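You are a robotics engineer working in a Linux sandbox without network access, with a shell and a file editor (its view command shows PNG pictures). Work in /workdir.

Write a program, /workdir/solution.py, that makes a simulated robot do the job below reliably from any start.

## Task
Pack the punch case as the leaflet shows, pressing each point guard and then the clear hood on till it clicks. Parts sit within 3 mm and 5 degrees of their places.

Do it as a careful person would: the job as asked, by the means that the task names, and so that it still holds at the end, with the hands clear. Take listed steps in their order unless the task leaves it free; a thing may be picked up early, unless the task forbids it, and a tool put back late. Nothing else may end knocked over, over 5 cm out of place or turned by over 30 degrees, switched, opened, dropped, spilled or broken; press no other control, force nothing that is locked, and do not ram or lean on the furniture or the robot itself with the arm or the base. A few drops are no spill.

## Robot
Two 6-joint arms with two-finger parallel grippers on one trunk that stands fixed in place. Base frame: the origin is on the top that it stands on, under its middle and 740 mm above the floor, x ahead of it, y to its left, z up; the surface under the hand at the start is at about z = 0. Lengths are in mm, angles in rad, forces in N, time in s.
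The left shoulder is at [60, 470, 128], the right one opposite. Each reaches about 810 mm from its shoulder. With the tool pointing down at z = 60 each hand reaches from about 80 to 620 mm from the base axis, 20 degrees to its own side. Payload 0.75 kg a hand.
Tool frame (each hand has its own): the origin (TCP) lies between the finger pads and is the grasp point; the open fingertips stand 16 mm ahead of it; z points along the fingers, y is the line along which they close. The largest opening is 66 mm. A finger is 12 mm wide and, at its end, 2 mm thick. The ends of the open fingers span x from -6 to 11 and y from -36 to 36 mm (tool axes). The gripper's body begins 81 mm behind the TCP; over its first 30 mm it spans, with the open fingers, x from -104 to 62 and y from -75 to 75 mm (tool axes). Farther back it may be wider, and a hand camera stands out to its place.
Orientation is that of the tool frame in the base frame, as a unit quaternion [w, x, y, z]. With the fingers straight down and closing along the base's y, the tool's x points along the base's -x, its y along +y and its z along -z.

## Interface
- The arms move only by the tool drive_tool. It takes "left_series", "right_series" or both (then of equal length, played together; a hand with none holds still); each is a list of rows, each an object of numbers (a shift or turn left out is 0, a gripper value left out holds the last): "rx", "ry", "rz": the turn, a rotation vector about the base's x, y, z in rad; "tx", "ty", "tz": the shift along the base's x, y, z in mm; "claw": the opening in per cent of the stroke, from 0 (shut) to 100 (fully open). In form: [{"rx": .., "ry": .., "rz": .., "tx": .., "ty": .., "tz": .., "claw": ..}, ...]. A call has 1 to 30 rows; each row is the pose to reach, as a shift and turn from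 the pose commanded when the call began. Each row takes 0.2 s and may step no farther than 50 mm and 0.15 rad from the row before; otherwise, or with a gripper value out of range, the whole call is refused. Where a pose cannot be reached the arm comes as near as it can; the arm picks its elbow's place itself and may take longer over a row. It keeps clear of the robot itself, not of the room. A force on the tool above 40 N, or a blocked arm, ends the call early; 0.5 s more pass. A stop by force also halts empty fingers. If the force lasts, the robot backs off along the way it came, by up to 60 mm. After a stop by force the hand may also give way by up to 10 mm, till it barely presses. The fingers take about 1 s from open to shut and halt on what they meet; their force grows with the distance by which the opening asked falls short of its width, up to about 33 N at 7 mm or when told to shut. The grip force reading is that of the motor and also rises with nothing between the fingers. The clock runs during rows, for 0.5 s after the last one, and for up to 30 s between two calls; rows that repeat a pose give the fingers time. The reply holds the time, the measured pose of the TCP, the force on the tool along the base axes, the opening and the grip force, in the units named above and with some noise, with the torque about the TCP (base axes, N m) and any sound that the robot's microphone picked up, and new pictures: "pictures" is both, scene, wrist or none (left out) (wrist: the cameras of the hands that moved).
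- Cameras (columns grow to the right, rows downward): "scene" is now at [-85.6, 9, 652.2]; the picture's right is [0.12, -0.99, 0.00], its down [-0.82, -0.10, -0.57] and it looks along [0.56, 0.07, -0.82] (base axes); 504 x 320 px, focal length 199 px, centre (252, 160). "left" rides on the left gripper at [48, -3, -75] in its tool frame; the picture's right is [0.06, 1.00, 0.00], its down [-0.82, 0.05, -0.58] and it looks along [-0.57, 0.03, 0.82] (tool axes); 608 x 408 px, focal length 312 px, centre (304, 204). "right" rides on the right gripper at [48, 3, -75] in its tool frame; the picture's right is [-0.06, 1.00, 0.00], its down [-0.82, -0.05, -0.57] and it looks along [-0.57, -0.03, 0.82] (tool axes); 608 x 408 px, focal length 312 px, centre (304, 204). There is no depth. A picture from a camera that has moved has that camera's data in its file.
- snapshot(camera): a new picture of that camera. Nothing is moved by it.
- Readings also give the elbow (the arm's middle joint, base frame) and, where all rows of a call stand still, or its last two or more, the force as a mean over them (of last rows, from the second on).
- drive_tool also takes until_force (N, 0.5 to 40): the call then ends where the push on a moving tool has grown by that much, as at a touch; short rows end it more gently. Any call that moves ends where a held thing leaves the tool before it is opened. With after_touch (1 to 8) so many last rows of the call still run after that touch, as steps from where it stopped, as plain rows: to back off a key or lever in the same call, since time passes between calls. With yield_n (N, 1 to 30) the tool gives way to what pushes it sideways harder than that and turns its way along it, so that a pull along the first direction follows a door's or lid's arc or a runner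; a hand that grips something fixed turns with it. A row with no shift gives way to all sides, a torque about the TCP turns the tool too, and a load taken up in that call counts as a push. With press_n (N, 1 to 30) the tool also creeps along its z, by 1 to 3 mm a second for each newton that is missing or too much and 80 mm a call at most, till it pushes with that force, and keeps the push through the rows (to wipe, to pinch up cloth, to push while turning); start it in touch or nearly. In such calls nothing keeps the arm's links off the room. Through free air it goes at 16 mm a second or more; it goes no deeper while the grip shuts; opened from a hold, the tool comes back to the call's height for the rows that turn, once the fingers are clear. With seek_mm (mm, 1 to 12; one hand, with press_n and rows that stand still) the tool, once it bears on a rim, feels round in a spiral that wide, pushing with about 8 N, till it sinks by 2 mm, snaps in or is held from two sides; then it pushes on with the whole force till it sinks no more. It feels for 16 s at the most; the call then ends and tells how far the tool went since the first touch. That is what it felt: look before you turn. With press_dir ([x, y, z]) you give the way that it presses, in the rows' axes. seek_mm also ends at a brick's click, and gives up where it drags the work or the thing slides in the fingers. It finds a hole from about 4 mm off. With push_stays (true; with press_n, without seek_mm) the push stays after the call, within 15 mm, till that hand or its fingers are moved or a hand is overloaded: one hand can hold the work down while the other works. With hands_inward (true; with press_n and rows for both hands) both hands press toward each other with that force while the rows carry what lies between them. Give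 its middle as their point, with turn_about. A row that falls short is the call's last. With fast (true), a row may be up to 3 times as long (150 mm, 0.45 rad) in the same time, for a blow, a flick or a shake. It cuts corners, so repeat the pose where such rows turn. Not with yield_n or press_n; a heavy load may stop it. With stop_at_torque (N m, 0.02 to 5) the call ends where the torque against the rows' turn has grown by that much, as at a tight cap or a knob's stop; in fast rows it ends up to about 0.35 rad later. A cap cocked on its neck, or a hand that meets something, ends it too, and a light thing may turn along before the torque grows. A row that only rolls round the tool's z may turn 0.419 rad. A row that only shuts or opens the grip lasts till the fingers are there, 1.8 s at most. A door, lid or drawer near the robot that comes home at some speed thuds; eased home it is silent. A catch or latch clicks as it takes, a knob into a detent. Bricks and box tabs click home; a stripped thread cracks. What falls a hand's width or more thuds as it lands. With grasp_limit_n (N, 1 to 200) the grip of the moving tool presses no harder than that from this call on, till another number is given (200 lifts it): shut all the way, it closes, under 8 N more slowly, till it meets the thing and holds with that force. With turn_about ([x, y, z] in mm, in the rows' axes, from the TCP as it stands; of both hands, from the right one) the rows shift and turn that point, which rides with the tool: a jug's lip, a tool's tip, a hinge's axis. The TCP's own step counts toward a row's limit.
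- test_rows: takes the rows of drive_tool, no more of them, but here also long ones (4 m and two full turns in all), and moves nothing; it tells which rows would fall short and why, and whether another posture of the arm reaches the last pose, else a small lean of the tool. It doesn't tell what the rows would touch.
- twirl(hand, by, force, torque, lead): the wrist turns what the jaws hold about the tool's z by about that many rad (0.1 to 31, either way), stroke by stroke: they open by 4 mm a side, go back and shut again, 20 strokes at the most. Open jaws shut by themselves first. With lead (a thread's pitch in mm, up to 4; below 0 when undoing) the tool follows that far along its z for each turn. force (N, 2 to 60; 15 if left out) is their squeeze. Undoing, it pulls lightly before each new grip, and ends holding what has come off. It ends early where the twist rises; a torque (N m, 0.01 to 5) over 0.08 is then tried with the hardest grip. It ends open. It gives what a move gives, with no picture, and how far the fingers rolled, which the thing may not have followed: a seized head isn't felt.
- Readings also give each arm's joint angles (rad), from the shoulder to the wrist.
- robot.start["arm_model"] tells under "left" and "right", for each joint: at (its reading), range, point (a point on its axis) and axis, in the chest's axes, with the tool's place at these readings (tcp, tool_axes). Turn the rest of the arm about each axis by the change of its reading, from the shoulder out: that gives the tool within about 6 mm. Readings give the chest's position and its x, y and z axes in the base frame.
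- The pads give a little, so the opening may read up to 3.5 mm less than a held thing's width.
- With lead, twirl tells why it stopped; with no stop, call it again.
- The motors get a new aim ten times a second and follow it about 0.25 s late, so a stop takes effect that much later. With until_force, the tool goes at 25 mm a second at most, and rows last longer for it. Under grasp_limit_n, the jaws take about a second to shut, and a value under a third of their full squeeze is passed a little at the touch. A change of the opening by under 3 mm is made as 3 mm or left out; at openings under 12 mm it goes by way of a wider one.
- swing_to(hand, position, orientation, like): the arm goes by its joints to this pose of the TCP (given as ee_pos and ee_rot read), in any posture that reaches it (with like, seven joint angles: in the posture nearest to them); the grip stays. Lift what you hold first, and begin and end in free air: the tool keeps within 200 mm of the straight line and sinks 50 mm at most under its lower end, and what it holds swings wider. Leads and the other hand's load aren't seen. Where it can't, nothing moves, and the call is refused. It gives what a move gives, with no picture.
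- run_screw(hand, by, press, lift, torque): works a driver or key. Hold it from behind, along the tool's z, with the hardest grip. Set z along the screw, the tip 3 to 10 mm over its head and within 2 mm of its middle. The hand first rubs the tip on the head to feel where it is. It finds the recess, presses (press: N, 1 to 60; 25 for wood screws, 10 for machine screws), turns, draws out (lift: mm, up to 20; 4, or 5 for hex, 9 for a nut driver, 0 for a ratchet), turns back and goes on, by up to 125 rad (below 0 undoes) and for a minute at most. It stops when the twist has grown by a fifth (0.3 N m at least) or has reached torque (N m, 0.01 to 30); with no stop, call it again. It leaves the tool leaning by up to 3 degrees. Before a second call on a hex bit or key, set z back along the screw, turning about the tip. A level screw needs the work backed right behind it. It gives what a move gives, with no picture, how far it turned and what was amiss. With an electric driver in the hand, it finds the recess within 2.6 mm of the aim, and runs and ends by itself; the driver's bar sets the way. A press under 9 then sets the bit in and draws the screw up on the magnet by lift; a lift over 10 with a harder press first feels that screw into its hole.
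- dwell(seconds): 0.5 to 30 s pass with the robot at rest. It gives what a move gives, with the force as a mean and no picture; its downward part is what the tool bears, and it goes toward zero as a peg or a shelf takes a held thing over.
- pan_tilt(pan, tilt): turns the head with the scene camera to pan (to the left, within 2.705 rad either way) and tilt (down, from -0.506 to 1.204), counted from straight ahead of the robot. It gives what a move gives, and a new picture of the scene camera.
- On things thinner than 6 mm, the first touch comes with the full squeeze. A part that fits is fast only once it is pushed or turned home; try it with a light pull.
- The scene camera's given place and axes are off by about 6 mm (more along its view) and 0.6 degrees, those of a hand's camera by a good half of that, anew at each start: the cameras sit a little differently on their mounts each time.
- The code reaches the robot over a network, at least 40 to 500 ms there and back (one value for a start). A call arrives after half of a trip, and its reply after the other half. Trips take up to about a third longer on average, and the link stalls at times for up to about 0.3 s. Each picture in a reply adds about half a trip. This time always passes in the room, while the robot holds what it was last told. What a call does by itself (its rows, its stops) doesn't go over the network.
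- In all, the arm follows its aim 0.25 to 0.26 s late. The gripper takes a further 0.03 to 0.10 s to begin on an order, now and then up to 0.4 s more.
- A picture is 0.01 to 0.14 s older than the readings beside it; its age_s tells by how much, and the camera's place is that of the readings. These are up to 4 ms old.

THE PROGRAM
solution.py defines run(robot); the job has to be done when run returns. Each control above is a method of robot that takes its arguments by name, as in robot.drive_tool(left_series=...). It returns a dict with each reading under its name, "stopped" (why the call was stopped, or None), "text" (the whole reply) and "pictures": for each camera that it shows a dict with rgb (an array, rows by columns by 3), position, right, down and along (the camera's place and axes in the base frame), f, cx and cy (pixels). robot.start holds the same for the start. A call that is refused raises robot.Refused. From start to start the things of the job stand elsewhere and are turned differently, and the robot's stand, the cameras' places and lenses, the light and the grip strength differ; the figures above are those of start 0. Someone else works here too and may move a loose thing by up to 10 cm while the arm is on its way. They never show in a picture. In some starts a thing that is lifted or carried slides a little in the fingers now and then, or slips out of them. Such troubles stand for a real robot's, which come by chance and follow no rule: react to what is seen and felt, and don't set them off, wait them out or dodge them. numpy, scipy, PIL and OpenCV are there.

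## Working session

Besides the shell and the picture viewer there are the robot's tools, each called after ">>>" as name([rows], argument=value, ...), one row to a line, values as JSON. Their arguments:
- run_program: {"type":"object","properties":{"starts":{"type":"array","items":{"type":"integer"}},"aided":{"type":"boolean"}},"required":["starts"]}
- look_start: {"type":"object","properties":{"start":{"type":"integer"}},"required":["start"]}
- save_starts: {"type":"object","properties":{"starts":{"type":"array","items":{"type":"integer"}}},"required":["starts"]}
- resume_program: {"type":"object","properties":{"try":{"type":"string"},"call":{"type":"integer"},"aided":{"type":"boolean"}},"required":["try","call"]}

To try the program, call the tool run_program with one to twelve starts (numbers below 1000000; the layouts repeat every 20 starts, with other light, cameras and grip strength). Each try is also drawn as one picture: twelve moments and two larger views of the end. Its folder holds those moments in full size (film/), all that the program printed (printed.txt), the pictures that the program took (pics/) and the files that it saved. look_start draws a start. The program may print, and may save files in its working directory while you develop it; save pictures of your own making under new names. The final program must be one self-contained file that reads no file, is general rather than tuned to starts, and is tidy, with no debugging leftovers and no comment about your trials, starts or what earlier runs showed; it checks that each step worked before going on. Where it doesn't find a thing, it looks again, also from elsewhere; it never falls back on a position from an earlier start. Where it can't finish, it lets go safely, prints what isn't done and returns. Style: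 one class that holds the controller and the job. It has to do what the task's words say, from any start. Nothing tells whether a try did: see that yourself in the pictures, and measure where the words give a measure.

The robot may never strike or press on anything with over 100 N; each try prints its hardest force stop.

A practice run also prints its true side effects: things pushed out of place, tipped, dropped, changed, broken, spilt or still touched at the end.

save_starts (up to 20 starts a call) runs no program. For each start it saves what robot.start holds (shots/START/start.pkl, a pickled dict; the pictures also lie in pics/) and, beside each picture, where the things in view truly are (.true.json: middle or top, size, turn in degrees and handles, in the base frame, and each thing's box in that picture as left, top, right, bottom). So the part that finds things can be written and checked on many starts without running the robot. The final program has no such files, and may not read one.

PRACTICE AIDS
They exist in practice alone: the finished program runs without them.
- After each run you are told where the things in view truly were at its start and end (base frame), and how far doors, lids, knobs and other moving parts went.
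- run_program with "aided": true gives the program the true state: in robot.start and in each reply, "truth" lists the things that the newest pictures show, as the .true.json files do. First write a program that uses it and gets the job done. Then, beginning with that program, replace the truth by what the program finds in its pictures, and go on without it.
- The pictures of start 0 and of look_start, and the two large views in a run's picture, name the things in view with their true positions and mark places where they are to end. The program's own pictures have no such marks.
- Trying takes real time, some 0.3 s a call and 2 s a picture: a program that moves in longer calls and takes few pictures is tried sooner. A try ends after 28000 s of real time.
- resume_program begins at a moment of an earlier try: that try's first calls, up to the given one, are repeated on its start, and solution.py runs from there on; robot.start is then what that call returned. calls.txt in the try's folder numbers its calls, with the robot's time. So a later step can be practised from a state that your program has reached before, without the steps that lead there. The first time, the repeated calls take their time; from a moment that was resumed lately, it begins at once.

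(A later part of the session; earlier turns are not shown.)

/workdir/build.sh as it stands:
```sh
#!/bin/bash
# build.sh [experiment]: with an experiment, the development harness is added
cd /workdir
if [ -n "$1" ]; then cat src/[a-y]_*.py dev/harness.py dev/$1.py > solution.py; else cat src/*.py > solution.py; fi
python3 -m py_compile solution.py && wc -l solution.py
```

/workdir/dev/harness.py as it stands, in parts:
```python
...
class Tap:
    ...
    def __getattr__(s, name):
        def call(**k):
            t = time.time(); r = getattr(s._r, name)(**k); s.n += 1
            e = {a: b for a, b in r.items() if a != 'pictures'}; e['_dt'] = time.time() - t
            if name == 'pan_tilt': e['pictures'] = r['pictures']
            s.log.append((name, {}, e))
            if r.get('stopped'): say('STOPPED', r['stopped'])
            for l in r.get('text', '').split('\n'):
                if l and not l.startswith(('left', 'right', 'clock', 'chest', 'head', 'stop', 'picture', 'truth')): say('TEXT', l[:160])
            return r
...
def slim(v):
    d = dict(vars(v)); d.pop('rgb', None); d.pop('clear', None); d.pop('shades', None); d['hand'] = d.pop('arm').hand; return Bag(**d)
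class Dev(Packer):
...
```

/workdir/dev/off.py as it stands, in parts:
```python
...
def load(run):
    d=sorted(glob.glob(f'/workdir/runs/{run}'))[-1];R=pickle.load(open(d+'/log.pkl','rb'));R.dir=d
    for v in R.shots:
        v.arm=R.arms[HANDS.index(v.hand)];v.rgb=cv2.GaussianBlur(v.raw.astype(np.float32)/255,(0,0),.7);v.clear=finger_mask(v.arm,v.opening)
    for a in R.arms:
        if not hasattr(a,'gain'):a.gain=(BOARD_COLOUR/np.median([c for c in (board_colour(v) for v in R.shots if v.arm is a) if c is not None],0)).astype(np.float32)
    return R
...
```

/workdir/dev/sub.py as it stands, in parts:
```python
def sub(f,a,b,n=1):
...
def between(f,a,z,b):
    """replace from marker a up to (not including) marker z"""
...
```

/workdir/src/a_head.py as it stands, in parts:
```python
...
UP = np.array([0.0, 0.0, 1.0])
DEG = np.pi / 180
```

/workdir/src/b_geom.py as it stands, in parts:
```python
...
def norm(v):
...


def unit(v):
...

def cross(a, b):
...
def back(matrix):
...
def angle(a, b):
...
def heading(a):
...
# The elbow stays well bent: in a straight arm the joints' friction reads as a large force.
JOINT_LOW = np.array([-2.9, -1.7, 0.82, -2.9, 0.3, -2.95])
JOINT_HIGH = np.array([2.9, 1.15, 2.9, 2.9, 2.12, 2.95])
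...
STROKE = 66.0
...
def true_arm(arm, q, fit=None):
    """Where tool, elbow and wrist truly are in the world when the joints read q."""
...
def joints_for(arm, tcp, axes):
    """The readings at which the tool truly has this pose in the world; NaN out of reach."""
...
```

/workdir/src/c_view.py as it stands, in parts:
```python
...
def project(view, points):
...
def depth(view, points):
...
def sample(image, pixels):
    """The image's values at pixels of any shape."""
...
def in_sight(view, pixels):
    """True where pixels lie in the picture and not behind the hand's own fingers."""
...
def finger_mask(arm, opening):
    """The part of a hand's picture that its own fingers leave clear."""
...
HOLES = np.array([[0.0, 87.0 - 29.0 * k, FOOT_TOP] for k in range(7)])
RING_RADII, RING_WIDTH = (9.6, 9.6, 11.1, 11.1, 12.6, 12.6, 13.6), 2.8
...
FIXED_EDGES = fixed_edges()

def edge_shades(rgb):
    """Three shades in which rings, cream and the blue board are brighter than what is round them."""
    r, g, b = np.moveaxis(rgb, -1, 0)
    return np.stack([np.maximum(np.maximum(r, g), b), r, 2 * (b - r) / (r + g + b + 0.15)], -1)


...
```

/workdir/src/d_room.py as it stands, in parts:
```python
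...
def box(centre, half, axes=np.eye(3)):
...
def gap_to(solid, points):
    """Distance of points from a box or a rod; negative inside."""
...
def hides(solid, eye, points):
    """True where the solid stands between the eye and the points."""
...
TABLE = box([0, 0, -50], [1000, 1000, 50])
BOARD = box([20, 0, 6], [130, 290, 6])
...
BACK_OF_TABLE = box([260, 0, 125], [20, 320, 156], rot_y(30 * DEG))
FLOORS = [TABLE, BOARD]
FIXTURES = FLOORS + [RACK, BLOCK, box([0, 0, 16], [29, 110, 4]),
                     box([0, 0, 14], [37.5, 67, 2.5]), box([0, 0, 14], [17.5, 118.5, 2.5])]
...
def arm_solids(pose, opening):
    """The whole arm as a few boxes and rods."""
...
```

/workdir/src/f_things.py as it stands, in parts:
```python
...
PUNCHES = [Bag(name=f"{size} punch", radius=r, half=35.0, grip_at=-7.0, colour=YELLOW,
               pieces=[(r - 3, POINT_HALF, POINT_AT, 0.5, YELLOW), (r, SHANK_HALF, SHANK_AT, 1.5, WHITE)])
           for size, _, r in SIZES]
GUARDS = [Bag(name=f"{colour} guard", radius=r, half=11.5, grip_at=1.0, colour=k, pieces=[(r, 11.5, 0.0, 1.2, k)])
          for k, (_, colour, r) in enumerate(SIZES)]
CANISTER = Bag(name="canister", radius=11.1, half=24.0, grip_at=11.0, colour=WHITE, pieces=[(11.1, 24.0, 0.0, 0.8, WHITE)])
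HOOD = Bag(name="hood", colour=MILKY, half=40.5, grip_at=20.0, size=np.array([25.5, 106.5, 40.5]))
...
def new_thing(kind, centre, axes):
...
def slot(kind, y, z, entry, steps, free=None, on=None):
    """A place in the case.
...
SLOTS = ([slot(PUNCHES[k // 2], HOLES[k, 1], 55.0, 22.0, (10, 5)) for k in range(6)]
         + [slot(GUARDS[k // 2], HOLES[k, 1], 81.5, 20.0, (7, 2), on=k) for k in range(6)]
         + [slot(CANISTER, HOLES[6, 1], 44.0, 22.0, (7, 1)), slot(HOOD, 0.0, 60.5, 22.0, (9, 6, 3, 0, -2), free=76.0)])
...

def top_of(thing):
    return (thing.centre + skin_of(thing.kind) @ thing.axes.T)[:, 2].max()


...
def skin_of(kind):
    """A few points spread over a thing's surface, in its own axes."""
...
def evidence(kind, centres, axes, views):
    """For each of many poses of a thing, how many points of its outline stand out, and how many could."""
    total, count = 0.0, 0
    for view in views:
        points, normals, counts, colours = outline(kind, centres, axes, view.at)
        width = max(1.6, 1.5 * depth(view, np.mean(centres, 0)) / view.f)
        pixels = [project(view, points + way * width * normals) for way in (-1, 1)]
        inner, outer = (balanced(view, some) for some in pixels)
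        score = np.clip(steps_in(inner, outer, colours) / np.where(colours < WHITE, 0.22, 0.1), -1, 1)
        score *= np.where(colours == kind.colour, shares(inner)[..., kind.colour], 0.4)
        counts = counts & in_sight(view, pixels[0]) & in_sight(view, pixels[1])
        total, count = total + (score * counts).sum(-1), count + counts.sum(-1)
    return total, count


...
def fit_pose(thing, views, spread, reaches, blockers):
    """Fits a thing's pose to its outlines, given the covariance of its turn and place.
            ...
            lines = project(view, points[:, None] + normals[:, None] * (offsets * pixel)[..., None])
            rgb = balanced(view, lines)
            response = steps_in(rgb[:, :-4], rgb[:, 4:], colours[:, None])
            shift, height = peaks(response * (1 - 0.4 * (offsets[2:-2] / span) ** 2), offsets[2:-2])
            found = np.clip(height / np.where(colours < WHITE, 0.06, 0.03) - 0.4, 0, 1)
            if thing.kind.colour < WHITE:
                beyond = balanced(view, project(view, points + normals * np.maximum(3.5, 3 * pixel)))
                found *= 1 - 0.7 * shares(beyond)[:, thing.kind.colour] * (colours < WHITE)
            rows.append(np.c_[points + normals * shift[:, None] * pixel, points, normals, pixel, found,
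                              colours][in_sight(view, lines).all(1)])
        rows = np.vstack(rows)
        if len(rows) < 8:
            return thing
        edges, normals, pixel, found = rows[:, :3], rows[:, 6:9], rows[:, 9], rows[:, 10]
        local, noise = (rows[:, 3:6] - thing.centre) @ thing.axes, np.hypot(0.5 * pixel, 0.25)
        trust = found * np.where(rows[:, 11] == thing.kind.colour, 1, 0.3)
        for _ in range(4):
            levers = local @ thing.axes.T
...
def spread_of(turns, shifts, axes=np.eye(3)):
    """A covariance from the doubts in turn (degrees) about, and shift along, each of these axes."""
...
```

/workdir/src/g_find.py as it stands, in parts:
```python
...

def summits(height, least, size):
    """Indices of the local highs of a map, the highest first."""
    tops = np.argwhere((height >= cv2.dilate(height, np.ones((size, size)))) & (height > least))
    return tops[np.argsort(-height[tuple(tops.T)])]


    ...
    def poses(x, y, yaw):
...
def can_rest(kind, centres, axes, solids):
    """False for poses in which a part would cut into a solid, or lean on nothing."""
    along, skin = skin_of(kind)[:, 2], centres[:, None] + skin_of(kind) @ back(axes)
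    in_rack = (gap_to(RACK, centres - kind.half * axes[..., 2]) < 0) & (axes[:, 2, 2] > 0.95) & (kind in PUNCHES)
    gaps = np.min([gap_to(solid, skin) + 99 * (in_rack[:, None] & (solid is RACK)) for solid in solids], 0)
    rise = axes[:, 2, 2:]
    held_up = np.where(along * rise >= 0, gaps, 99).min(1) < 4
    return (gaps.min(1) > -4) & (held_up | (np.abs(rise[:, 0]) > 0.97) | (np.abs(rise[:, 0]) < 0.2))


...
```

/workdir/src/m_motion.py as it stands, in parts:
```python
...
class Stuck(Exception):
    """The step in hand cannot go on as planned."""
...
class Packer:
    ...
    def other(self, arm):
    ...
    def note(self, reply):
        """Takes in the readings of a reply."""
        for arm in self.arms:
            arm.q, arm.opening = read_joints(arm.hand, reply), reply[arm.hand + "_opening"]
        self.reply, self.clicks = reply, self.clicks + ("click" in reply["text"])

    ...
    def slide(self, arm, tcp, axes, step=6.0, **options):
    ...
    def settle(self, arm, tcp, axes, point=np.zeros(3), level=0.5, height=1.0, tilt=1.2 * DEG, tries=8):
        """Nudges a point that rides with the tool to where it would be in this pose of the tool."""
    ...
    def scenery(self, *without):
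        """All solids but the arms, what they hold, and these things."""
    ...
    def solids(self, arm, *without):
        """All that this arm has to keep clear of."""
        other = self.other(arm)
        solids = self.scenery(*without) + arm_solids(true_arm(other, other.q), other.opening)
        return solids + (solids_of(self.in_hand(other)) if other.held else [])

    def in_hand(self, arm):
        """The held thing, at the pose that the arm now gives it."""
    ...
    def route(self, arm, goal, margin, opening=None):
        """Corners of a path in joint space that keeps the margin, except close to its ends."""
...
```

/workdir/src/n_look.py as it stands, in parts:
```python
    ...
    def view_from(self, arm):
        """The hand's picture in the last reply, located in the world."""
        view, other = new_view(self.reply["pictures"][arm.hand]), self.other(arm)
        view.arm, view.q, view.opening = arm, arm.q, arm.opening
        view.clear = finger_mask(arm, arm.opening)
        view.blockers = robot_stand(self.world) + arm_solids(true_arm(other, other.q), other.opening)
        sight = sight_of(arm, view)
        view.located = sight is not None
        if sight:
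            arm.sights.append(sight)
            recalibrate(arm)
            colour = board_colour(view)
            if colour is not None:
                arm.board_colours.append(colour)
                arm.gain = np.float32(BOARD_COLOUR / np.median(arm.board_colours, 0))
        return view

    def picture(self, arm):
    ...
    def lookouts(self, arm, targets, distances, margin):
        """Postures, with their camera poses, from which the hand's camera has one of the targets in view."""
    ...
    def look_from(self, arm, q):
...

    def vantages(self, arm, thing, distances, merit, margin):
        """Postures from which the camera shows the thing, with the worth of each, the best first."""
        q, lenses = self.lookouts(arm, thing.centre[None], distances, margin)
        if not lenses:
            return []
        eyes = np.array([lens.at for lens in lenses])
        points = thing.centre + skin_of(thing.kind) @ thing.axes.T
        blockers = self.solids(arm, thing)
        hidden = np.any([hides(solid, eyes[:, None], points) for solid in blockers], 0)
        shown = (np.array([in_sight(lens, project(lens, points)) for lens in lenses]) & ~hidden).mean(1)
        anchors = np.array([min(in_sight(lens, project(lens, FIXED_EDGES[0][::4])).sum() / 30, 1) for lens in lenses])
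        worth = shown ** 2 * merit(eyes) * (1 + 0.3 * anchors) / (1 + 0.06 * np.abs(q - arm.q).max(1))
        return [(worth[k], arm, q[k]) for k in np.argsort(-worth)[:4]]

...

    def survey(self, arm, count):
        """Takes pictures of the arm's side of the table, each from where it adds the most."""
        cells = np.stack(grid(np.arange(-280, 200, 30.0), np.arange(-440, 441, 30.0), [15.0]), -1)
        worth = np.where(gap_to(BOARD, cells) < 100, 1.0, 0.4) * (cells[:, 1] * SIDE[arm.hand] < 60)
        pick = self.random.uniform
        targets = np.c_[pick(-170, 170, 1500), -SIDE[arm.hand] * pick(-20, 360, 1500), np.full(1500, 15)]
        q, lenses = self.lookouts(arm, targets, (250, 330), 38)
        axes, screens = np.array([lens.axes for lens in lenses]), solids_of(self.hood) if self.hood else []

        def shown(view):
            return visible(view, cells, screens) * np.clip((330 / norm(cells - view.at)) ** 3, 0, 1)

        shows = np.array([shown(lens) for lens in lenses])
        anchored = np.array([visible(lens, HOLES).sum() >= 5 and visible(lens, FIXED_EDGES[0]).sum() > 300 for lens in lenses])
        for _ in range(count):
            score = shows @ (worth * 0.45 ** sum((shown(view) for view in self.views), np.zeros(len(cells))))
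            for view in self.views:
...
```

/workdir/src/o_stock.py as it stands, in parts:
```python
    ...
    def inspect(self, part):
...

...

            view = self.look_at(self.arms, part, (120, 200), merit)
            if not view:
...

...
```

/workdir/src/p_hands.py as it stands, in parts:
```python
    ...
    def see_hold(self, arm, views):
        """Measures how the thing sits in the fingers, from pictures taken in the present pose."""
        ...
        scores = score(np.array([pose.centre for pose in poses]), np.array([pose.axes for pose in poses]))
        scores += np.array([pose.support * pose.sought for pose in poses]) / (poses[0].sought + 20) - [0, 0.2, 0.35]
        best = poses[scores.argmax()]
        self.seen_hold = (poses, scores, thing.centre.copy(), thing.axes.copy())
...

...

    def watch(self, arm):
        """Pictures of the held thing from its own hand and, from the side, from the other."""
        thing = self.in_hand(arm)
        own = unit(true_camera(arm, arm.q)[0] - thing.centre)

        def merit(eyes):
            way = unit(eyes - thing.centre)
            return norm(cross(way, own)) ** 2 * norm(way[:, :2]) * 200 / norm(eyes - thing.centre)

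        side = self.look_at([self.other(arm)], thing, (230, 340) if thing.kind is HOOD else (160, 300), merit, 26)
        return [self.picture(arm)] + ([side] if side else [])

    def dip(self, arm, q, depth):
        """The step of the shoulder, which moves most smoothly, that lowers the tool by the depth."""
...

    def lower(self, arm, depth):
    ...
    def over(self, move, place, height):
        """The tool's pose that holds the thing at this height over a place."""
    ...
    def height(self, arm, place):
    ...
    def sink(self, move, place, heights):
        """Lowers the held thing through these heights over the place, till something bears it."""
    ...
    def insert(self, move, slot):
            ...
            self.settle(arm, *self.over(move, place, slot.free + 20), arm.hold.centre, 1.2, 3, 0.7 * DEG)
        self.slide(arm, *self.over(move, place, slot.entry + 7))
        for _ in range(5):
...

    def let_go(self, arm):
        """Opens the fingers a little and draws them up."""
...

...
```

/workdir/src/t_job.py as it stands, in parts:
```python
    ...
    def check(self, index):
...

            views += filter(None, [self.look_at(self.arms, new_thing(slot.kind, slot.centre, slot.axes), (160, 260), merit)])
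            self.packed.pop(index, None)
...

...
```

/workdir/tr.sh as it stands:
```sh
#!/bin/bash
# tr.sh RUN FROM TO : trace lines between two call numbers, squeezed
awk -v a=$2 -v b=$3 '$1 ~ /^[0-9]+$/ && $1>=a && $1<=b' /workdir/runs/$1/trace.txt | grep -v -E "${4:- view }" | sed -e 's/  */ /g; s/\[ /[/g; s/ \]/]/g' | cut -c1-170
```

View /workdir/v/m.png

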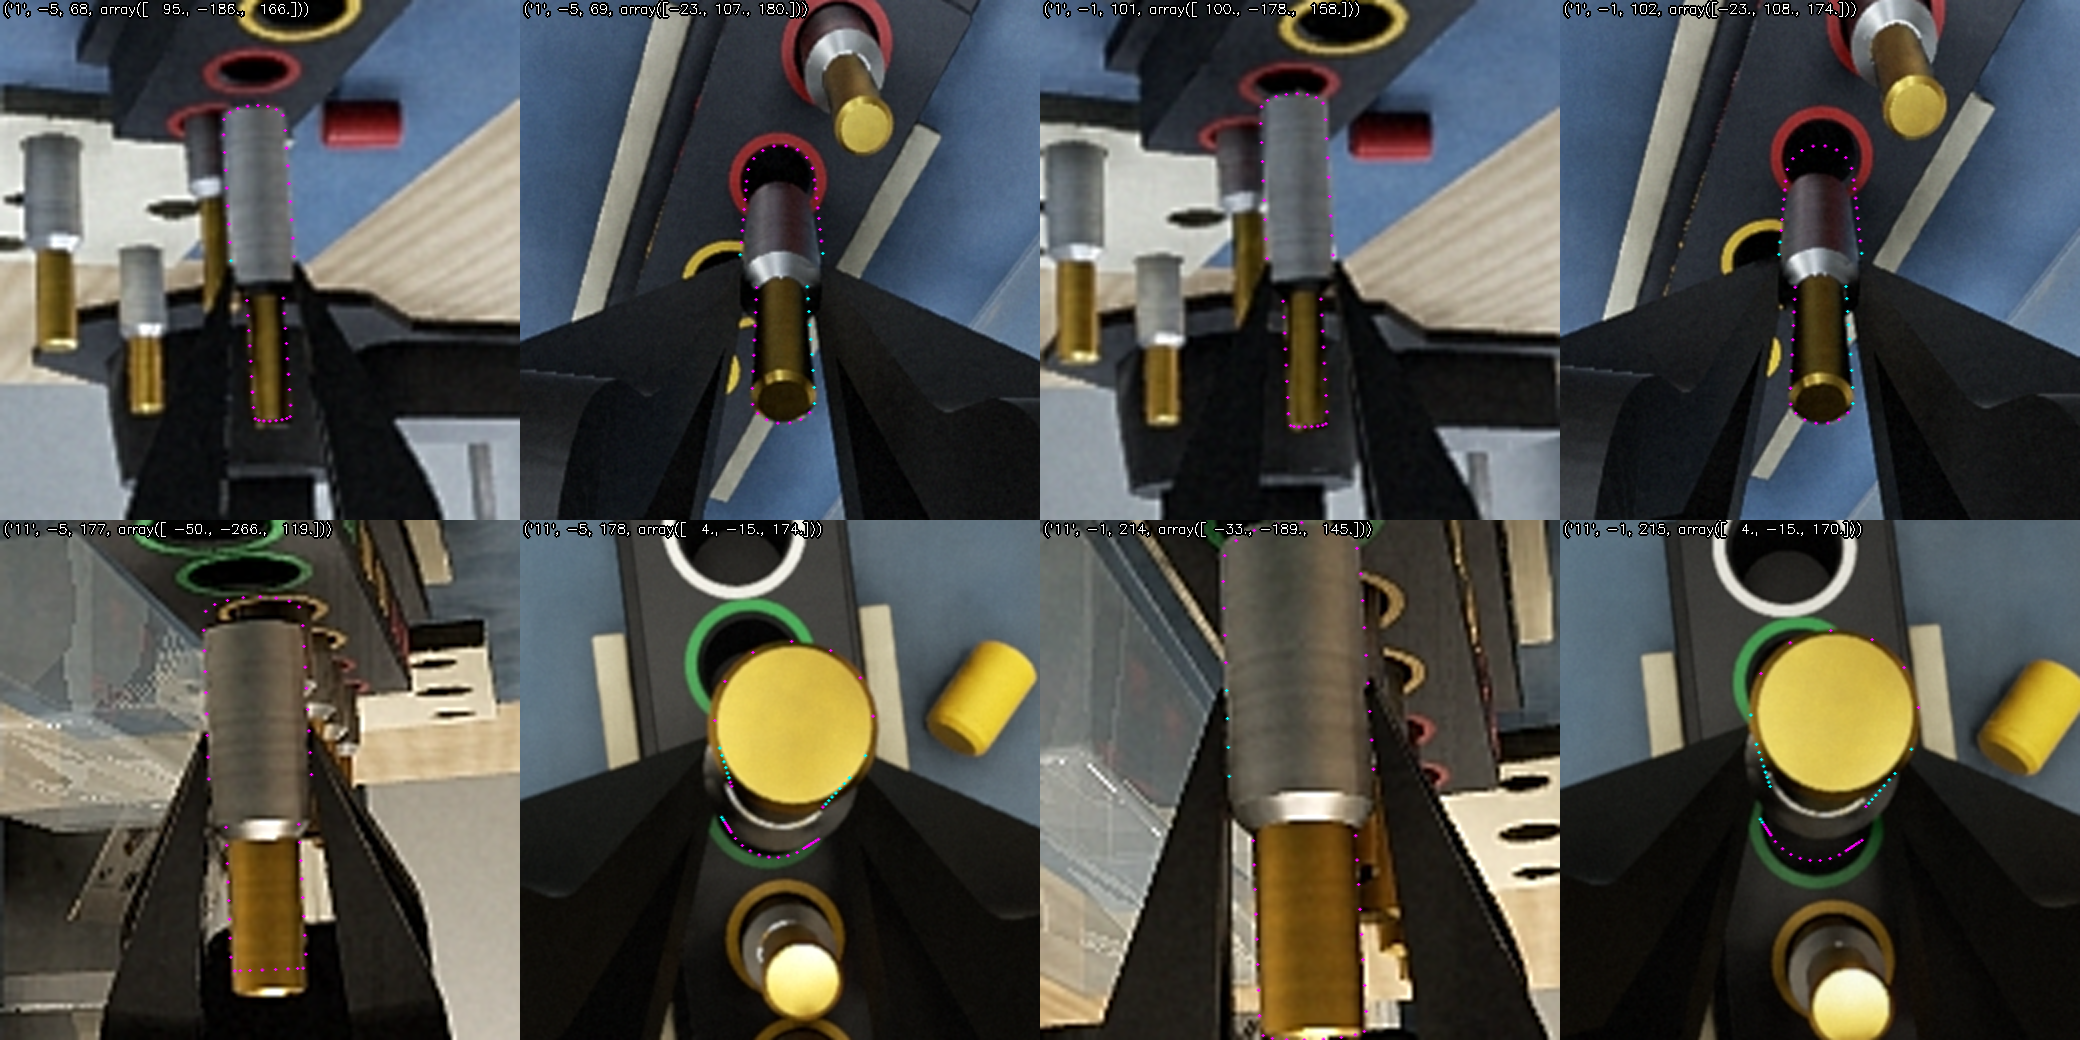

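```bash
cd /workdir/dev && cat sub.py && python3 - <<'EOF'
import pickle,sys
exec(open('off.py').read())
R=pickle.load(open('/workdir/runs/015_start0/log.pkl','rb'))
print([k for k in R.log[285][2]]); print(R.log[285][2]['text'][-420:])
EOF
```

```text
def sub(f,a,b,n=1):
    f='/workdir/'+f; s=open(f).read(); assert s.count(a)>=1,(f,a); open(f,'w').write(s.replace(a,b) if n==0 else s.replace(a,b,n))
def between(f,a,z,b):
    """replace from marker a up to (not including) marker z"""
    f='/workdir/'+f; s=open(f).read(); i=s.index(a); j=s.index(z,i) if z else len(s); open(f,'w').write(s[:i]+b+s[j:])
['stopped', 'text', 'clock', 'left_ee_pos', 'left_ee_rot', 'left_ft_force', 'left_mean force', 'left_moment', 'left_opening', 'left_grasp_force', 'left_joint angles', 'left_elbow', 'right_ee_pos', 'right_ee_rot', 'right_ft_force', 'right_mean force', 'right_moment', 'right_opening', 'right_grasp_force', 'right_joint angles', 'right_elbow', "left joints allow a turn about the tool's z of", 'chest position', 'chest axes', 'head pan, tilt', 'heard', '_dt', '_aims']
0.84, -0.53, -0.39]
right_moment: [0.05, -0.05, 0.01]
right_opening: 66.0
right_grasp_force: 0.0
right_joint angles: [0.49, -0.822, 0.0, 2.004, 0.0, 1.894, -0.002]
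right_elbow: [-98.2, -553.9, 376.0]
left joints allow a turn about the tool's z of: [2.967, -2.967]
chest position: [0.1, -0.1, 128.0]
chest axes: [[1.0, 0.0, 0.0002], [0.0, 1.0, 0.0001], [-0.0002, -0.0001, 1.0]]
head pan, tilt: [-0.002, 1.049]
heard: snap
```

```bash
cd /workdir/dev && python3 - <<'EOF'
from sub import *
# room
sub('src/d_room.py','''FLOORS = [TABLE, BOARD]
''','''# The arms keep to the middle of the table: there is a wall behind it, and shelves and clutter beside it.
BOUNDS = [box([470, 0, 0], [100, 1000, 1000]), box([270, 820, 0], [250, 200, 1000]), box([0, -820, 0], [1000, 200, 130])]
FLOORS = [TABLE, BOARD]
''')
sub('src/m_motion.py','''solids = self.scenery(*without) + arm_solids(''','''solids = self.scenery(*without) + BOUNDS + arm_solids(''')
sub('src/b_geom.py','JOINT_LOW = np.array([-2.9,','JOINT_LOW = np.array([-0.15,')
sub('src/m_motion.py','''self.reply, self.clicks = reply, self.clicks + ("click" in reply["text"])''',
'''self.reply = reply
        self.clicks += any(sound in str(reply.get("heard")) for sound in ("snap", "click"))''')
# rings
sub('src/c_view.py','''def edge_shades(rgb):''','''def ring_mask(view):
    """Where the picture shows the foot's rings, whose edges are easily taken for those of a part."""
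    mask, around = np.zeros_like(view.clear), heading(np.arange(24) * np.pi / 12)
    for hole, radius in zip(HOLES, RING_RADII):
        if depth(view, hole) > 40:
            rims = [np.int32(8 * project(view, hole + (radius + way * RING_WIDTH / 2) * around)) for way in (-1, 1)]
            cv2.fillPoly(mask, rims, 255, shift=3)
    return cv2.dilate(mask, np.ones((3, 3)))


def edge_shades(rgb):''')
sub('src/n_look.py','''        view.located = sight is not None
''','''        view.rings, view.located = ring_mask(view), sight is not None
''')
sub('dev/off.py','''v.clear=finger_mask(v.arm,v.opening)''','''v.clear=finger_mask(v.arm,v.opening);v.rings=ring_mask(v)''')
sub('dev/harness.py',"d.pop('shades', None)","d.pop('rings', None)")
sub('src/f_things.py','''        counts = counts & in_sight(view, pixels[0]) & in_sight(view, pixels[1])
''','''        counts = counts & in_sight(view, pixels[0]) & in_sight(view, pixels[1])
        counts &= sample(view.rings, (pixels[0] + pixels[1]) / 2) < 128
''')
sub('src/f_things.py','''            rows.append(np.c_[points + normals * shift[:, None] * pixel, points, normals, pixel, found,
                              colours][in_sight(view, lines).all(1)])''','''            edges = points + normals * shift[:, None] * pixel
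            plain = in_sight(view, lines).all(1) & (sample(view.rings, project(view, edges)) < 128)
            rows.append(np.c_[edges, points, normals, pixel, found, colours][plain])''')
sub('src/f_things.py','''81.5, 20.0, (7, 2), on=k)''','''82.5, 19.0, (6, 1.5), on=k)''')
# views of points
between('src/n_look.py','    def vantages(','    def survey(','''    def vantages(self, arm, thing, points, distances, merit, margin):
        """Postures from which the camera shows these points of a thing, with the worth of each."""
        q, lenses = self.lookouts(arm, points.mean(0)[None], distances, margin)
        if not lenses:
            return []
        eyes = np.array([lens.at for lens in lenses])
        hidden = np.any([hides(solid, eyes[:, None], points) for solid in self.solids(arm, thing)], 0)
        shown = (np.array([in_sight(lens, project(lens, points)) for lens in lenses]) & ~hidden).mean(1)
        anchors = np.array([min(in_sight(lens, project(lens, FIXED_EDGES[0][::4])).sum() / 30, 1) for lens in lenses])
        worth = shown ** 2 * merit(unit(eyes - thing.centre)) * 200 / norm(eyes - thing.centre)
        worth *= (1 + 0.3 * anchors) / (1 + 0.06 * np.abs(q - arm.q).max(1))
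        return [(worth[k], arm, q[k]) for k in np.argsort(-worth)[:4]]

    def look_at(self, arms, thing, distances, merit, margin=22, points=None):
        """A picture of the thing, from the direction of most merit that one of these arms can get to; or None."""
        points = skin(thing) if points is None else points
        options = [option for arm in arms for option in self.vantages(arm, thing, points, distances, merit, margin)]
        for worth, arm, q in sorted(options, key=lambda option: -option[0]):
            if worth > 0.01 and self.route(arm, q, 22, STROKE):
                return self.look_from(arm, q)
        return None

''')
sub('src/f_things.py','''def top_of(thing):
    return (thing.centre + skin_of(thing.kind) @ thing.axes.T)[:, 2].max()
''','''def skin(thing):
    return thing.centre + skin_of(thing.kind) @ thing.axes.T


def top_of(thing):
    return skin(thing)[:, 2].max()
''')
sub('src/g_find.py','''    along, skin = skin_of(kind)[:, 2], centres[:, None] + skin_of(kind) @ back(axes)''','''    along, points = skin_of(kind)[:, 2], centres[:, None] + skin_of(kind) @ back(axes)''')
sub('src/g_find.py','gap_to(solid, skin) + 99','gap_to(solid, points) + 99')
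sub('src/g_find.py','''def summits(''','''def freshness(ways, point, views):
    """How far each of these directions from a point is from those of the pictures, up to a limit."""
    return np.min([np.full(len(ways), 0.8)] + [angle(ways, view.at - point) for view in views], 0)


def summits(''')
between('src/o_stock.py','            def merit(eyes):','            view = self.look_at','''            def merit(ways):
                ends = (np.clip(ways @ part.axes[:, 2:] * [-1, 1], 0, 0.8) ** 2 * want).max(1) + 0.02
                return (ends if want.any() else norm(ways[:, :2])) * (0.2 + freshness(ways, part.centre, views))

''')
between('src/t_job.py','            def merit(eyes):','            views += filter','''            def merit(ways):
                return norm(ways[:, :2]) * (0.1 + freshness(ways, slot.centre, views))

''')
between('src/p_hands.py','    def watch(self, arm):','    def dip(','''    def watch(self, arm):
        """Pictures of the held thing from its own hand and, from across the fingers, from the other."""
        thing, across = self.in_hand(arm), true_arm(arm, arm.q).axes[:, 1]
        points = skin(thing)
        points = np.repeat(points, np.where(points[:, 2] < thing.centre[2] - 2, 4, 1), 0)
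        side = self.look_at([self.other(arm)], thing, (230, 340) if thing.kind is HOOD else (150, 300),
                            lambda ways: 0.05 + (ways @ across) ** 2, 26, points)
        return [self.picture(arm)] + ([side] if side else [])

''')
sub('src/p_hands.py','''/ (poses[0].sought + 20) - [0, 0.2, 0.35]''','''/ (poses[0].sought + 20)
        scores -= np.array([0, 0.2, 0.35]) / len(views) ** 1.5''')
between('src/p_hands.py','''        self.slide(arm, *self.over(move, place, slot.entry + 7))''','''    def let_go(''','''        for aside in (0, 0, 1.4, -1.4, 2.6, -2.6):
            self.slide(arm, *self.over(move, place, slot.entry + 7))
            views = self.watch(arm)
            self.see_hold(arm, views)
            if under:
                fit_pose(under, views, spread_of([1, 1, 1], [0.7, 0.7, 0.3]), (2, 1.5, 1), self.scenery(under))
            middle = under.centre + under.kind.half * under.axes[:, 2] if under else slot.centre
            place.centre[:2] = (middle + aside * cross(true_arm(arm, arm.q).axes[:, 1], UP))[:2]
            q = joints_for(arm, *self.over(move, place, slot.entry))
            above = true_arm(arm, q - self.dip(arm, q, 3))
            foot = arm.hold.centre - thing.kind.half * arm.hold.axes[:, 2]
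            self.settle(arm, above.tcp, above.axes, foot, 0.35, 1.2, 0.35 * DEG if thing.kind is HOOD else 1 * DEG)
            self.lower(arm, self.height(arm, place) - slot.entry + 8)
            if self.height(arm, place) < slot.entry - 4:
                self.sink(move, place, slot.steps)
                return self.let_go(arm)
            self.lower(arm, -9)
        raise Stuck(f"the {thing.kind.name} does not go in")

''')
sub('dev/harness.py',"'truth'))","'truth', 'hardest'))")
EOF
cat > t39.py <<'EOF'
from ov import *
K={k.name:k for k in PUNCHES+GUARDS+[CANISTER,HOOD]}
for run in ('015_start1','015_start11'):
    R=load(run); M=[m for m in R.marks if m[0]=='hold']
    for _,ks,name,c,ax in M[-8:]:
        V=[R.shots[k] for k in ks]
        if len(V)<2: continue
        T=true_arm(V[0].arm,V[0].q,V[0].fit).axes if V[0].hand=='left' else true_arm(V[1].arm,V[1].q,V[1].fit).axes
        t=fit_pose(new_thing(K[name],c,ax),V,spread_of([.7,6,.7],[2,.5,2],T),(3,2,1.5,1),FIXTURES)
        print(run,name,'foot moves',(t.centre-35*t.axes[:,2])-(c-35*ax[:,2]),'%.2f/%d'%(t.support,t.sought))
EOF
python3 t39.py
```

```text
015_start1 small punch foot moves [-0.05  0.1   0.4 ] 0.72/59
015_start1 small punch foot moves [ 0.34 -0.56  0.24] 0.63/55
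015_start1 small punch foot moves [ 0.18 -0.72  0.42] 0.52/60
015_start1 small punch foot moves [ 0.5  -1.48  0.69] 0.60/60
015_start1 small punch foot moves [ 0.18 -0.29 -0.06] 0.62/61
015_start1 small punch foot moves [ 0.33 -0.91  0.23] 0.62/60
015_start11 medium punch foot moves [ 0.03 -0.04  0.26] 0.56/64
015_start11 large punch foot moves [0.06 0.26 0.58] 0.62/44
015_start11 large punch foot moves [-0.33 -1.61  0.27] 0.77/46
015_start11 large punch foot moves [0.03 0.06 0.16] 0.78/48
015_start11 large punch foot moves [-0.3  -1.79  0.04] 0.76/41
015_start11 large punch foot moves [-0.63 -3.69  0.46] 0.65/64
```

```bash
cd /workdir && ./build.sh x_guard
```

```text
1949 solution.py
```

>>> run_program(starts=[0,1,7,11,12])

```text
start 0: the program ran to its end; ended at 268 s after 52 calls; force stops 0; side effects: case punch1 is still touched; picture: runs/016_start0/film.png
truly, at the start (base frame, mm): small order punch middle [264.0, 167.0, 48.0], turned -90.0 degrees; small order punch middle [316.0, 215.0, 48.0], turned -90.0 degrees; medium order punch middle [264.0, 263.0, 48.0], turned -90.0 degrees; medium order punch middle [316.0, 167.0, 48.0], turned -90.0 degrees; large order punch middle [407.0, 166.0, 47.0], turned 115.0 degrees; large order punch middle [393.0, 242.0, 47.0], turned -75.0 degrees; silica gel canister middle [463.0, -103.0, 20.0], turned -157.0 degrees; red point guard middle [154.0, -38.0, 7.0], turned 150.0 degrees; yellow point guard middle [162.0, -142.0, 8.0], turned -9.0 degrees; yellow point guard middle [398.0, -166.0, 20.0], turned -96.0 degrees; green point guard middle [324.0, -263.0, 24.0], turned -16.0 degrees; green point guard middle [328.0, -179.0, 24.0], turned 23.0 degrees; clear case hood middle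 [395.0, 10.0, 53.0], turned -90.0 degrees; case foot middle [290.0, 10.0, 27.0], turned -90.0 degrees; punch case board middle [310.0, 10.0, 11.0], turned -90.0 degrees; punch case leaflet middle [575.0, 10.0, 133.0], turned -90.0 degrees
truly, at the end (base frame, mm): small order punch middle [96.0, 355.0, 46.0], turned -125.0 degrees; small order punch middle [316.0, 215.0, 48.0], turned -90.0 degrees; medium order punch middle [264.0, 263.0, 48.0], turned -90.0 degrees; medium order punch middle [316.0, 167.0, 48.0], turned -90.0 degrees; large order punch middle [407.0, 166.0, 47.0], turned 115.0 degrees; large order punch middle [393.0, 242.0, 47.0], turned -75.0 degrees; silica gel canister middle [463.0, -103.0, 20.0], turned -157.0 degrees; red point guard middle [191.0, 89.0, 19.0], turned 142.0 degrees; red point guard middle [154.0, -38.0, 7.0], turned 150.0 degrees; green point guard middle [324.0, -263.0, 24.0], turned -16.0 degrees; green point guard middle [328.0, -179.0, 24.0], turned 23.0 degrees; clear case hood middle [395.0, 10.0, 53.0], turned -90.0 degrees; case foot middle [290.0, 10.0, 27.0], turned -90.0 degrees; punch case board middle [310.0, 10.0, 11.0], turned -90.0 degrees; punch case leaflet middle [575.0, 10.0, 133.0], turned -90.0 degrees
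 *a, **k)
  File "solution.py", line 1299, in settle
    raise Stuck("something holds the hand back")
<run_path>.Stuck: something holds the hand back

start 1: the program ran to its end; ended at 941 s after 252 calls; force stops 0; side effects: none; picture: runs/016_start1/film.png
truly, at the start (base frame, mm): small order punch middle [164.0, 167.0, 48.0], turned -90.0 degrees; small order punch middle [216.0, 215.0, 48.0], turned -90.0 degrees; medium order punch middle [164.0, 263.0, 48.0], turned -90.0 degrees; medium order punch middle [216.0, 167.0, 48.0], turned -90.0 degrees; large order punch middle [338.0, 183.0, 47.0], turned -39.0 degrees; large order punch middle [231.0, 292.0, 47.0], turned -93.0 degrees; silica gel canister middle [335.0, -147.0, 36.0], turned -65.0 degrees; red point guard middle [129.0, 138.0, 19.0], turned 15.0 degrees; red point guard middle [93.0, -342.0, 7.0], turned -101.0 degrees; yellow point guard middle [99.0, -210.0, 20.0], turned 152.0 degrees; yellow point guard middle [217.0, -164.0, 20.0], turned 17.0 degrees; green point guard middle [249.0, -272.0, 24.0], turned 18.0 degrees; green point guard middle [286.0, -125.0, 24.0], turned 107.0 degrees; clear case hood middle [295.0, 10.0, 53.0], turned -90.0 degrees; punch case leaflet middle [468.0, -7.0, 133.0], turned -90.0 degrees; case foot middle [190.0, 10.0, 27.0], turned -90.0 degrees
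truly, at the end (base frame, mm): small order punch middle [190.0, 69.0, 55.0], turned -60.0 degrees; small order punch middle [190.0, 97.0, 55.0], turned -86.0 degrees; medium order punch middle [190.0, 10.0, 55.0], turned -100.0 degrees; medium order punch middle [190.0, 40.0, 55.0], turned -101.0 degrees; large order punch middle [190.0, -18.0, 55.0], turned -66.0 degrees; large order punch middle [190.0, -47.0, 55.0], turned -126.0 degrees; silica gel canister middle [335.0, -147.0, 36.0], turned -65.0 degrees; red point guard middle [190.0, 97.0, 83.0], turned 168.0 degrees; red point guard middle [93.0, -342.0, 7.0], turned -101.0 degrees; yellow point guard middle [98.0, -212.0, 20.0], turned -123.0 degrees; yellow point guard middle [216.0, -163.0, 20.0], turned 106.0 degrees; green point guard middle [249.0, -272.0, 24.0], turned 18.0 degrees; green point guard middle [286.0, -125.0, 24.0], turned 107.0 degrees; clear case hood middle [295.0, 10.0, 53.0], turned -90.0 degrees; case foot middle [190.0, 11.0, 27.0], turned -90.0 degrees; punch case board middle [210.0, 10.0, 11.0], turned -90.0 degrees
^
Refused: row 1 steps farther than a row can; nothing moved

start 7: the program ran to its end; ended at 664 s after 182 calls; force stops 0; side effects: case punch6 is still touched; picture: runs/016_start7/film.png
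truly, at the start (base frame, mm): small order punch middle [264.0, 167.0, 48.0], turned -90.0 degrees; small order punch middle [316.0, 215.0, 48.0], turned -90.0 degrees; medium order punch middle [264.0, 263.0, 48.0], turned -90.0 degrees; medium order punch middle [316.0, 167.0, 48.0], turned -90.0 degrees; large order punch middle [352.0, 213.0, 47.0], turned 127.0 degrees; large order punch middle [317.0, 346.0, 10.0], turned -179.0 degrees; silica gel canister middle [424.0, -63.0, 36.0], turned -109.0 degrees; red point guard middle [155.0, 54.0, 7.0], turned -165.0 degrees; red point guard middle [186.0, -258.0, 19.0], turned 120.0 degrees; yellow point guard middle [237.0, -183.0, 20.0], turned -150.0 degrees; yellow point guard middle [469.0, -113.0, 8.0], turned 8.0 degrees; green point guard middle [300.0, -250.0, 24.0], turned -90.0 degrees; green point guard middle [355.0, -52.0, 24.0], turned 43.0 degrees; clear case hood middle [423.0, 128.0, 38.0], turned -98.0 degrees; case foot middle [290.0, 10.0, 27.0], turned -90.0 degrees; punch case board middle [310.0, 10.0, 11.0], turned -90.0 degrees
truly, at the end (base frame, mm): small order punch middle [290.0, 97.0, 55.0], turned -118.0 degrees; small order punch middle [290.0, 68.0, 55.0], turned -152.0 degrees; medium order punch middle [290.0, 10.0, 55.0], turned -113.0 degrees; medium order punch middle [290.0, 39.0, 55.0], turned -106.0 degrees; large order punch middle [290.0, -19.0, 55.0], turned 99.0 degrees; large order punch middle [318.0, 344.0, 10.0], turned -179.0 degrees; silica gel canister middle [424.0, -63.0, 36.0], turned -109.0 degrees; red point guard middle [155.0, 54.0, 7.0], turned -165.0 degrees; yellow point guard middle [237.0, -183.0, 20.0], turned -150.0 degrees; yellow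 point guard middle [469.0, -113.0, 8.0], turned 8.0 degrees; green point guard middle [300.0, -250.0, 24.0], turned -90.0 degrees; green point guard middle [355.0, -52.0, 24.0], turned 43.0 degrees; clear case hood middle [423.0, 128.0, 38.0], turned -98.0 degrees; case foot middle [290.0, 10.0, 27.0], turned -90.0 degrees; punch case board middle [310.0, 10.0, 11.0], turned -90.0 degrees; punch case leaflet middle [575.0, 10.0, 133.0], turned -90.0 degrees
ine 1659, in take
    raise Lost(f"the fingers did not close on the {thing.kind.name}")
<run_path>.Lost: the fingers did not close on the large punch

start 11: the program ran to its end; ended at 384 s after 96 calls; force stops 0; side effects: case punch4 is still touched; picture: runs/016_start11/film.png
truly, at the start (base frame, mm): small order punch middle [264.0, 167.0, 48.0], turned -90.0 degrees; small order punch middle [316.0, 215.0, 48.0], turned -90.0 degrees; medium order punch middle [264.0, 263.0, 48.0], turned -90.0 degrees; medium order punch middle [316.0, 167.0, 48.0], turned -90.0 degrees; large order punch middle [439.0, 178.0, 47.0], turned -80.0 degrees; large order punch middle [267.0, 351.0, 10.0], turned -180.0 degrees; silica gel canister middle [424.0, -129.0, 36.0], turned -143.0 degrees; red point guard middle [207.0, 77.0, 19.0], turned 168.0 degrees; red point guard middle [157.0, -267.0, 7.0], turned -148.0 degrees; yellow point guard middle [235.0, -41.0, 20.0], turned 161.0 degrees; yellow point guard middle [400.0, -19.0, 20.0], turned -139.0 degrees; green point guard middle [456.0, -282.0, 10.0], turned -113.0 degrees; green point guard middle [306.0, -200.0, 24.0], turned -178.0 degrees; clear case hood middle [377.0, 117.0, 38.0], turned -91.0 degrees; case foot middle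 [290.0, 10.0, 27.0], turned -90.0 degrees; punch case board middle [310.0, 10.0, 11.0], turned -90.0 degrees
truly, at the end (base frame, mm): small order punch middle [289.0, 98.0, 55.0], turned -116.0 degrees; small order punch middle [290.0, 68.0, 55.0], turned -140.0 degrees; medium order punch middle [264.0, 263.0, 48.0], turned -90.0 degrees; medium order punch middle [316.0, 167.0, 49.0], turned -102.0 degrees; large order punch middle [267.0, 351.0, 10.0], turned -180.0 degrees; silica gel canister middle [424.0, -129.0, 36.0], turned -143.0 degrees; red point guard middle [206.0, 77.0, 19.0], turned 159.0 degrees; red point guard middle [157.0, -267.0, 7.0], turned -148.0 degrees; yellow point guard middle [234.0, -39.0, 20.0], turned 138.0 degrees; yellow point guard middle [398.0, -19.0, 20.0], turned -159.0 degrees; green point guard middle [456.0, -282.0, 10.0], turned -113.0 degrees; green point guard middle [306.0, -200.0, 24.0], turned -178.0 degrees; clear case hood middle [377.0, 117.0, 38.0], turned -91.0 degrees; case foot middle [290.0, 10.0, 27.0], turned -90.0 degrees; punch case board middle [310.0, 10.0, 11.0], turned -90.0 degrees; punch case leaflet middle [575.0, 10.0, 133.0], turned -90.0 degrees
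^^^^^^^^^^^^^^^^^^^^^^^^^^^^^^^^^^^^^^^^^^^^
  File "solution.py", line 1630, in hover
    raise Stuck("out of reach")
<run_path>.Stuck: out of reach

start 12: the program ran to its end; ended at 899 s after 263 calls; force stops 0; side effects: none; picture: runs/016_start12/film.png
truly, at the start (base frame, mm): small order punch middle [164.0, 117.0, 48.0], turned -90.0 degrees; small order punch middle [216.0, 165.0, 48.0], turned -90.0 degrees; medium order punch middle [164.0, 213.0, 48.0], turned -90.0 degrees; medium order punch middle [216.0, 117.0, 48.0], turned -90.0 degrees; large order punch middle [251.0, 125.0, 47.0], turned -90.0 degrees; large order punch middle [200.0, 242.0, 47.0], turned -166.0 degrees; silica gel canister middle [293.0, -207.0, 36.0], turned -75.0 degrees; red point guard middle [61.0, -204.0, 7.0], turned 91.0 degrees; red point guard middle [39.0, -274.0, 7.0], turned -31.0 degrees; yellow point guard middle [55.0, -115.0, 8.0], turned 55.0 degrees; yellow point guard middle [288.0, -252.0, 20.0], turned -148.0 degrees; green point guard middle [301.0, -294.0, 24.0], turned -2.0 degrees; green point guard middle [183.0, -218.0, 24.0], turned -4.0 degrees; clear case hood middle [295.0, -40.0, 53.0], turned -90.0 degrees; punch case leaflet middle [457.0, -73.0, 133.0], turned -92.0 degrees; case foot middle [190.0, -40.0, 27.0], turned -90.0 degrees
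truly, at the end (base frame, mm): small order punch middle [189.0, 18.0, 55.0], turned -63.0 degrees; small order punch middle [190.0, 47.0, 55.0], turned -101.0 degrees; medium order punch middle [190.0, -11.0, 55.0], turned -51.0 degrees; medium order punch middle [189.0, -39.0, 55.0], turned -157.0 degrees; large order punch middle [190.0, -98.0, 55.0], turned -146.0 degrees; large order punch middle [190.0, -69.0, 55.0], turned 168.0 degrees; silica gel canister middle [293.0, -207.0, 36.0], turned -75.0 degrees; red point guard middle [61.0, -204.0, 7.0], turned 91.0 degrees; red point guard middle [39.0, -274.0, 7.0], turned -31.0 degrees; yellow point guard middle [55.0, -115.0, 8.0], turned 55.0 degrees; yellow point guard middle [288.0, -250.0, 20.0], turned 122.0 degrees; green point guard middle [301.0, -294.0, 24.0], turned -2.0 degrees; green point guard middle [183.0, -218.0, 24.0], turned -4.0 degrees; clear case hood middle [295.0, -40.0, 53.0], turned -90.0 degrees; case foot middle [190.0, -40.0, 27.0], turned -90.0 degrees; punch case board middle [210.0, -40.0, 11.0], turned -90.0 degrees
^
Refused: row 1 steps farther than a row can; nothing moved
```

```bash
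cd /workdir; ./tr.sh 016_start0 28 60 | head -50; for s in 1 12; do echo; tail -42 runs/016_start$s/trace.txt | grep -v -E ' view |\^|~~' | cut -c1-150; done
```

```text
30 IN 0 False [0.29 0.14 9.25] tilt 0.5 sup 0.05/136
30 stock leaflet [266. 0. 136.] [0.5 -0. 0.9] 0.84
30 stock hood [105. 1. 52.] [-0. -0. 1.] 0.49
30 stock green guard [34. -273. 24.] [0. 0. 1.] 0.83
30 stock red guard [-98. 78. 19.] [0.6 0.8 -0.] 0.89
30 stock small punch [-26. 157. 47.] [0. 0. 1.] 0.83
30 stock yellow guard [-127. -152. 9.] [-1. 0.2 -0.] 0.85
30 stock large punch [117. 156. 47.] [0. -0. 1.] 0.76
30 stock green guard [38. -189. 24.] [-0. 0. 1.] 0.76
30 stock small punch [26. 205. 47.] [0. 0. 1.] 0.79
30 stock yellow guard [108. -176. 20.] [-0.4 0.9 -0.] 0.89
30 stock medium punch [26. 157. 47.] [0. 0. 1.] 0.76
30 stock large punch [103. 232. 46.] [0. -0. 1.] 0.71
30 stock red guard [-136. -48. 7.] [0.5 0.9 -0.] 0.76
30 stock medium punch [-26. 253. 47.] [0. -0. 1.] 0.69
30 stock canister [173. -114. 21.] [0.9 0. 0.5] 0.72
30 === slot 0
31 inspected small punch [-26.1 156.93 46.98] [0. -0. 1.] 0.81
31 MOVE small punch left w31 lean 0 wd 14 direct
34 settle 0.35 [0.11 0.51 -0.17]
36 settle 0.69 [-0.55 0.03 0.01]
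37 grip 0 -> 12.6 32.9
38 grip 0 -> 12.6 32.7
39 hold n1 [1.72 1.52 1.24] d [-0.2 0.3 -0.2] turn [0.2 0.1 0.] sup 0.71/25 open 12.6
40 hold n1 [1.73 1.54 1.32] d [-0.2 0.2 -0.2] turn [0.3 0.3 0.] sup 0.79/18 open 12.6
44 hold n2 [1.69 1.61 1.59] d [-0.3 0.2 -0.2] turn [0.2 -0.2 0.] sup 0.75/24 open 12.6
52 Traceback (most recent call last):
52 real 153 cpu 34

247 IN 6 True [ 0.11  0.27 -0.61] tilt 0.2 sup 0.85/60
247 === slot 7
249 facing True [1.11 0.  ] [3.2 0. ]
249 inspected red guard [ -96.76 -351.93    7.12] [-0.98  0.2  -0.  ] 0.88
249 MOVE red guard right w17 lean -57 wd 14 ('via', array([-160. , -150. ,   11.5]), array([0., 0., 1.]))
251 Traceback (most recent call last):
  File "solution.py", line 1902, in run
    try: experiment(p)
  File "solution.py", line 1949, in experiment
    p.fill(k)
  File "solution.py", line 1851, in fill
    self.take(part, move)
  File "solution.py", line 1652, in take
    self.slide(arm, tcp + 0.7 * rise * way_out(axes), axes, opening=hold.width + GAPE)
  File "solution.py", line 1280, in slide
    self.follow(arm, path, **options)
  File "solution.py", line 1254, in follow
    if not self.drive([(arm, aims)], **options):
  File "solution.py", line 1908, in f
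    r = base(s, *a, **k)
  File "solution.py", line 1232, in drive
    self.note(self.robot.drive_tool(**options))
  File "solution.py", line 1873, in call
    t = time.time(); r = getattr(s._r, name)(**k); s.n += 1
Refused: row 1 steps farther than a row can; nothing moved

251 real 489 cpu 116

260 facing True [0.18 1.21] [1.3  3.32]
260 inspected red guard [-150.5  -233.78    6.87] [-0.51 -0.86 -0.  ] 0.81
260 MOVE red guard right w15 lean -66 wd 14 ('via', array([ -70. , -250. ,   23.5]), array([0., 0., 1.]))
262 Traceback (most recent call last):
  File "solution.py", line 1902, in run
    try: experiment(p)
  File "solution.py", line 1949, in experiment
    p.fill(k)
  File "solution.py", line 1851, in fill
    self.take(part, move)
  File "solution.py", line 1646, in take
    self.hover(arm, tcp + rise * way_out(axes), axes, opening=hold.width + 24, pictures="wrist")
  File "solution.py", line 1633, in hover
    self.travel(arm, goal, **options)
  File "solution.py", line 1384, in travel
    self.follow(arm, path, opening=opening, pictures=pictures if arm.aim_known else None)
  File "solution.py", line 1254, in follow
    if not self.drive([(arm, aims)], **options):
  File "solution.py", line 1908, in f
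    r = base(s, *a, **k)
  File "solution.py", line 1232, in drive
    self.note(self.robot.drive_tool(**options))
  File "solution.py", line 1873, in call
    t = time.time(); r = getattr(s._r, name)(**k); s.n += 1
Refused: row 1 steps farther than a row can; nothing moved

262 real 480 cpu 116
```

```bash
cd /workdir && ./tr.sh 016_start7 166 190; echo; ./tr.sh 016_start11 80 100; grep -A14 Traceback runs/016_start11/trace.txt | grep File
```

```text
166 settle 0.80 [0.01 0.28 0.78]
167 lower 10.2 foot [0.31 -28.97 36.81] tilt 1.0 F [5.3, -13.1, 2.3]
168 tip [0.37 -30.33 51.33] [9.3, -18.4, 0.2] lag [0. -6. 1. -0. 1. -3.]
169 tip [0.75 -30.24 50.36] [4.5, -6.6, -1.0] lag [1. -0. 5. 0. -6. 4.]
169 sunk [0.4 -0.08 6.31] tilt 0.1 [4.5, -6.6, -1.0]
171 grip 31.0 -> 31.1 0.2
174 IN 4 True [0.16 -0.17 -1.24] tilt 0.3 sup 0.75/28
175 IN 4 True [0.09 -0.28 -0.64] tilt 0.3 sup 0.82/48
175 === slot 5
176 inspected large punch [26.38 382.56 9.68] [0.03 -1. -0.] 0.48
176 MOVE large punch left w21 lean -57 wd 20 ('via', array([-160., -120., 35.]), array([0., 0., 1.]))
178 settle 0.36 [0.46 -0.16 -1.09]
180 settle 0.65 [-0.44 0.28 0.05]
181 grip 0 -> 0.0 24.9
182 grip 0 -> 0.0 24.7
182 Traceback (most recent call last):
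182 real 360 cpu 89

80 tip [-0.03 58.03 52.82] [1.2, -2.6, -2.5] lag [1. 2. -4. -2. 2. 4.]
81 tip [-0.07 57.92 49.66] [-5.7, 6.7, -4.4] lag [1. 7. -6. -2. 4. 2.]
81 sunk [-0.29 0.5 6.47] tilt 0.3 [-5.7, 6.7, -4.4]
83 grip 25.0 -> 24.6 0.0
85 IN 1 True [0.13 -0.01 -0.63] tilt 0.2 sup 0.70/26
86 IN 1 True [0.04 0.11 -0.55] tilt 0.3 sup 0.67/48
86 === slot 2
87 inspected medium punch [26.02 156.85 47.54] [0. 0. 1.] 0.83
87 MOVE medium punch left w30 lean 0 wd 17 direct
91 settle 0.29 [-0.1 0.28 0.86]
93 settle 1.02 [0.81 0.14 0.28]
94 grip 0 -> 15.9 31.1
95 grip 0 -> 15.9 31.0
96 hold n1 [-0.3 -0.49 0.76] d [-4.1 0.1 25.7] turn [-0.2 -16.9 -0.] sup 0.50/25 open 9.9
96 Traceback (most recent call last):
96 real 210 cpu 53
  File "solution.py", line 1902, in run
  File "solution.py", line 1949, in experiment
  File "solution.py", line 1853, in fill
  File "solution.py", line 1751, in insert
  File "solution.py", line 1630, in hover
```

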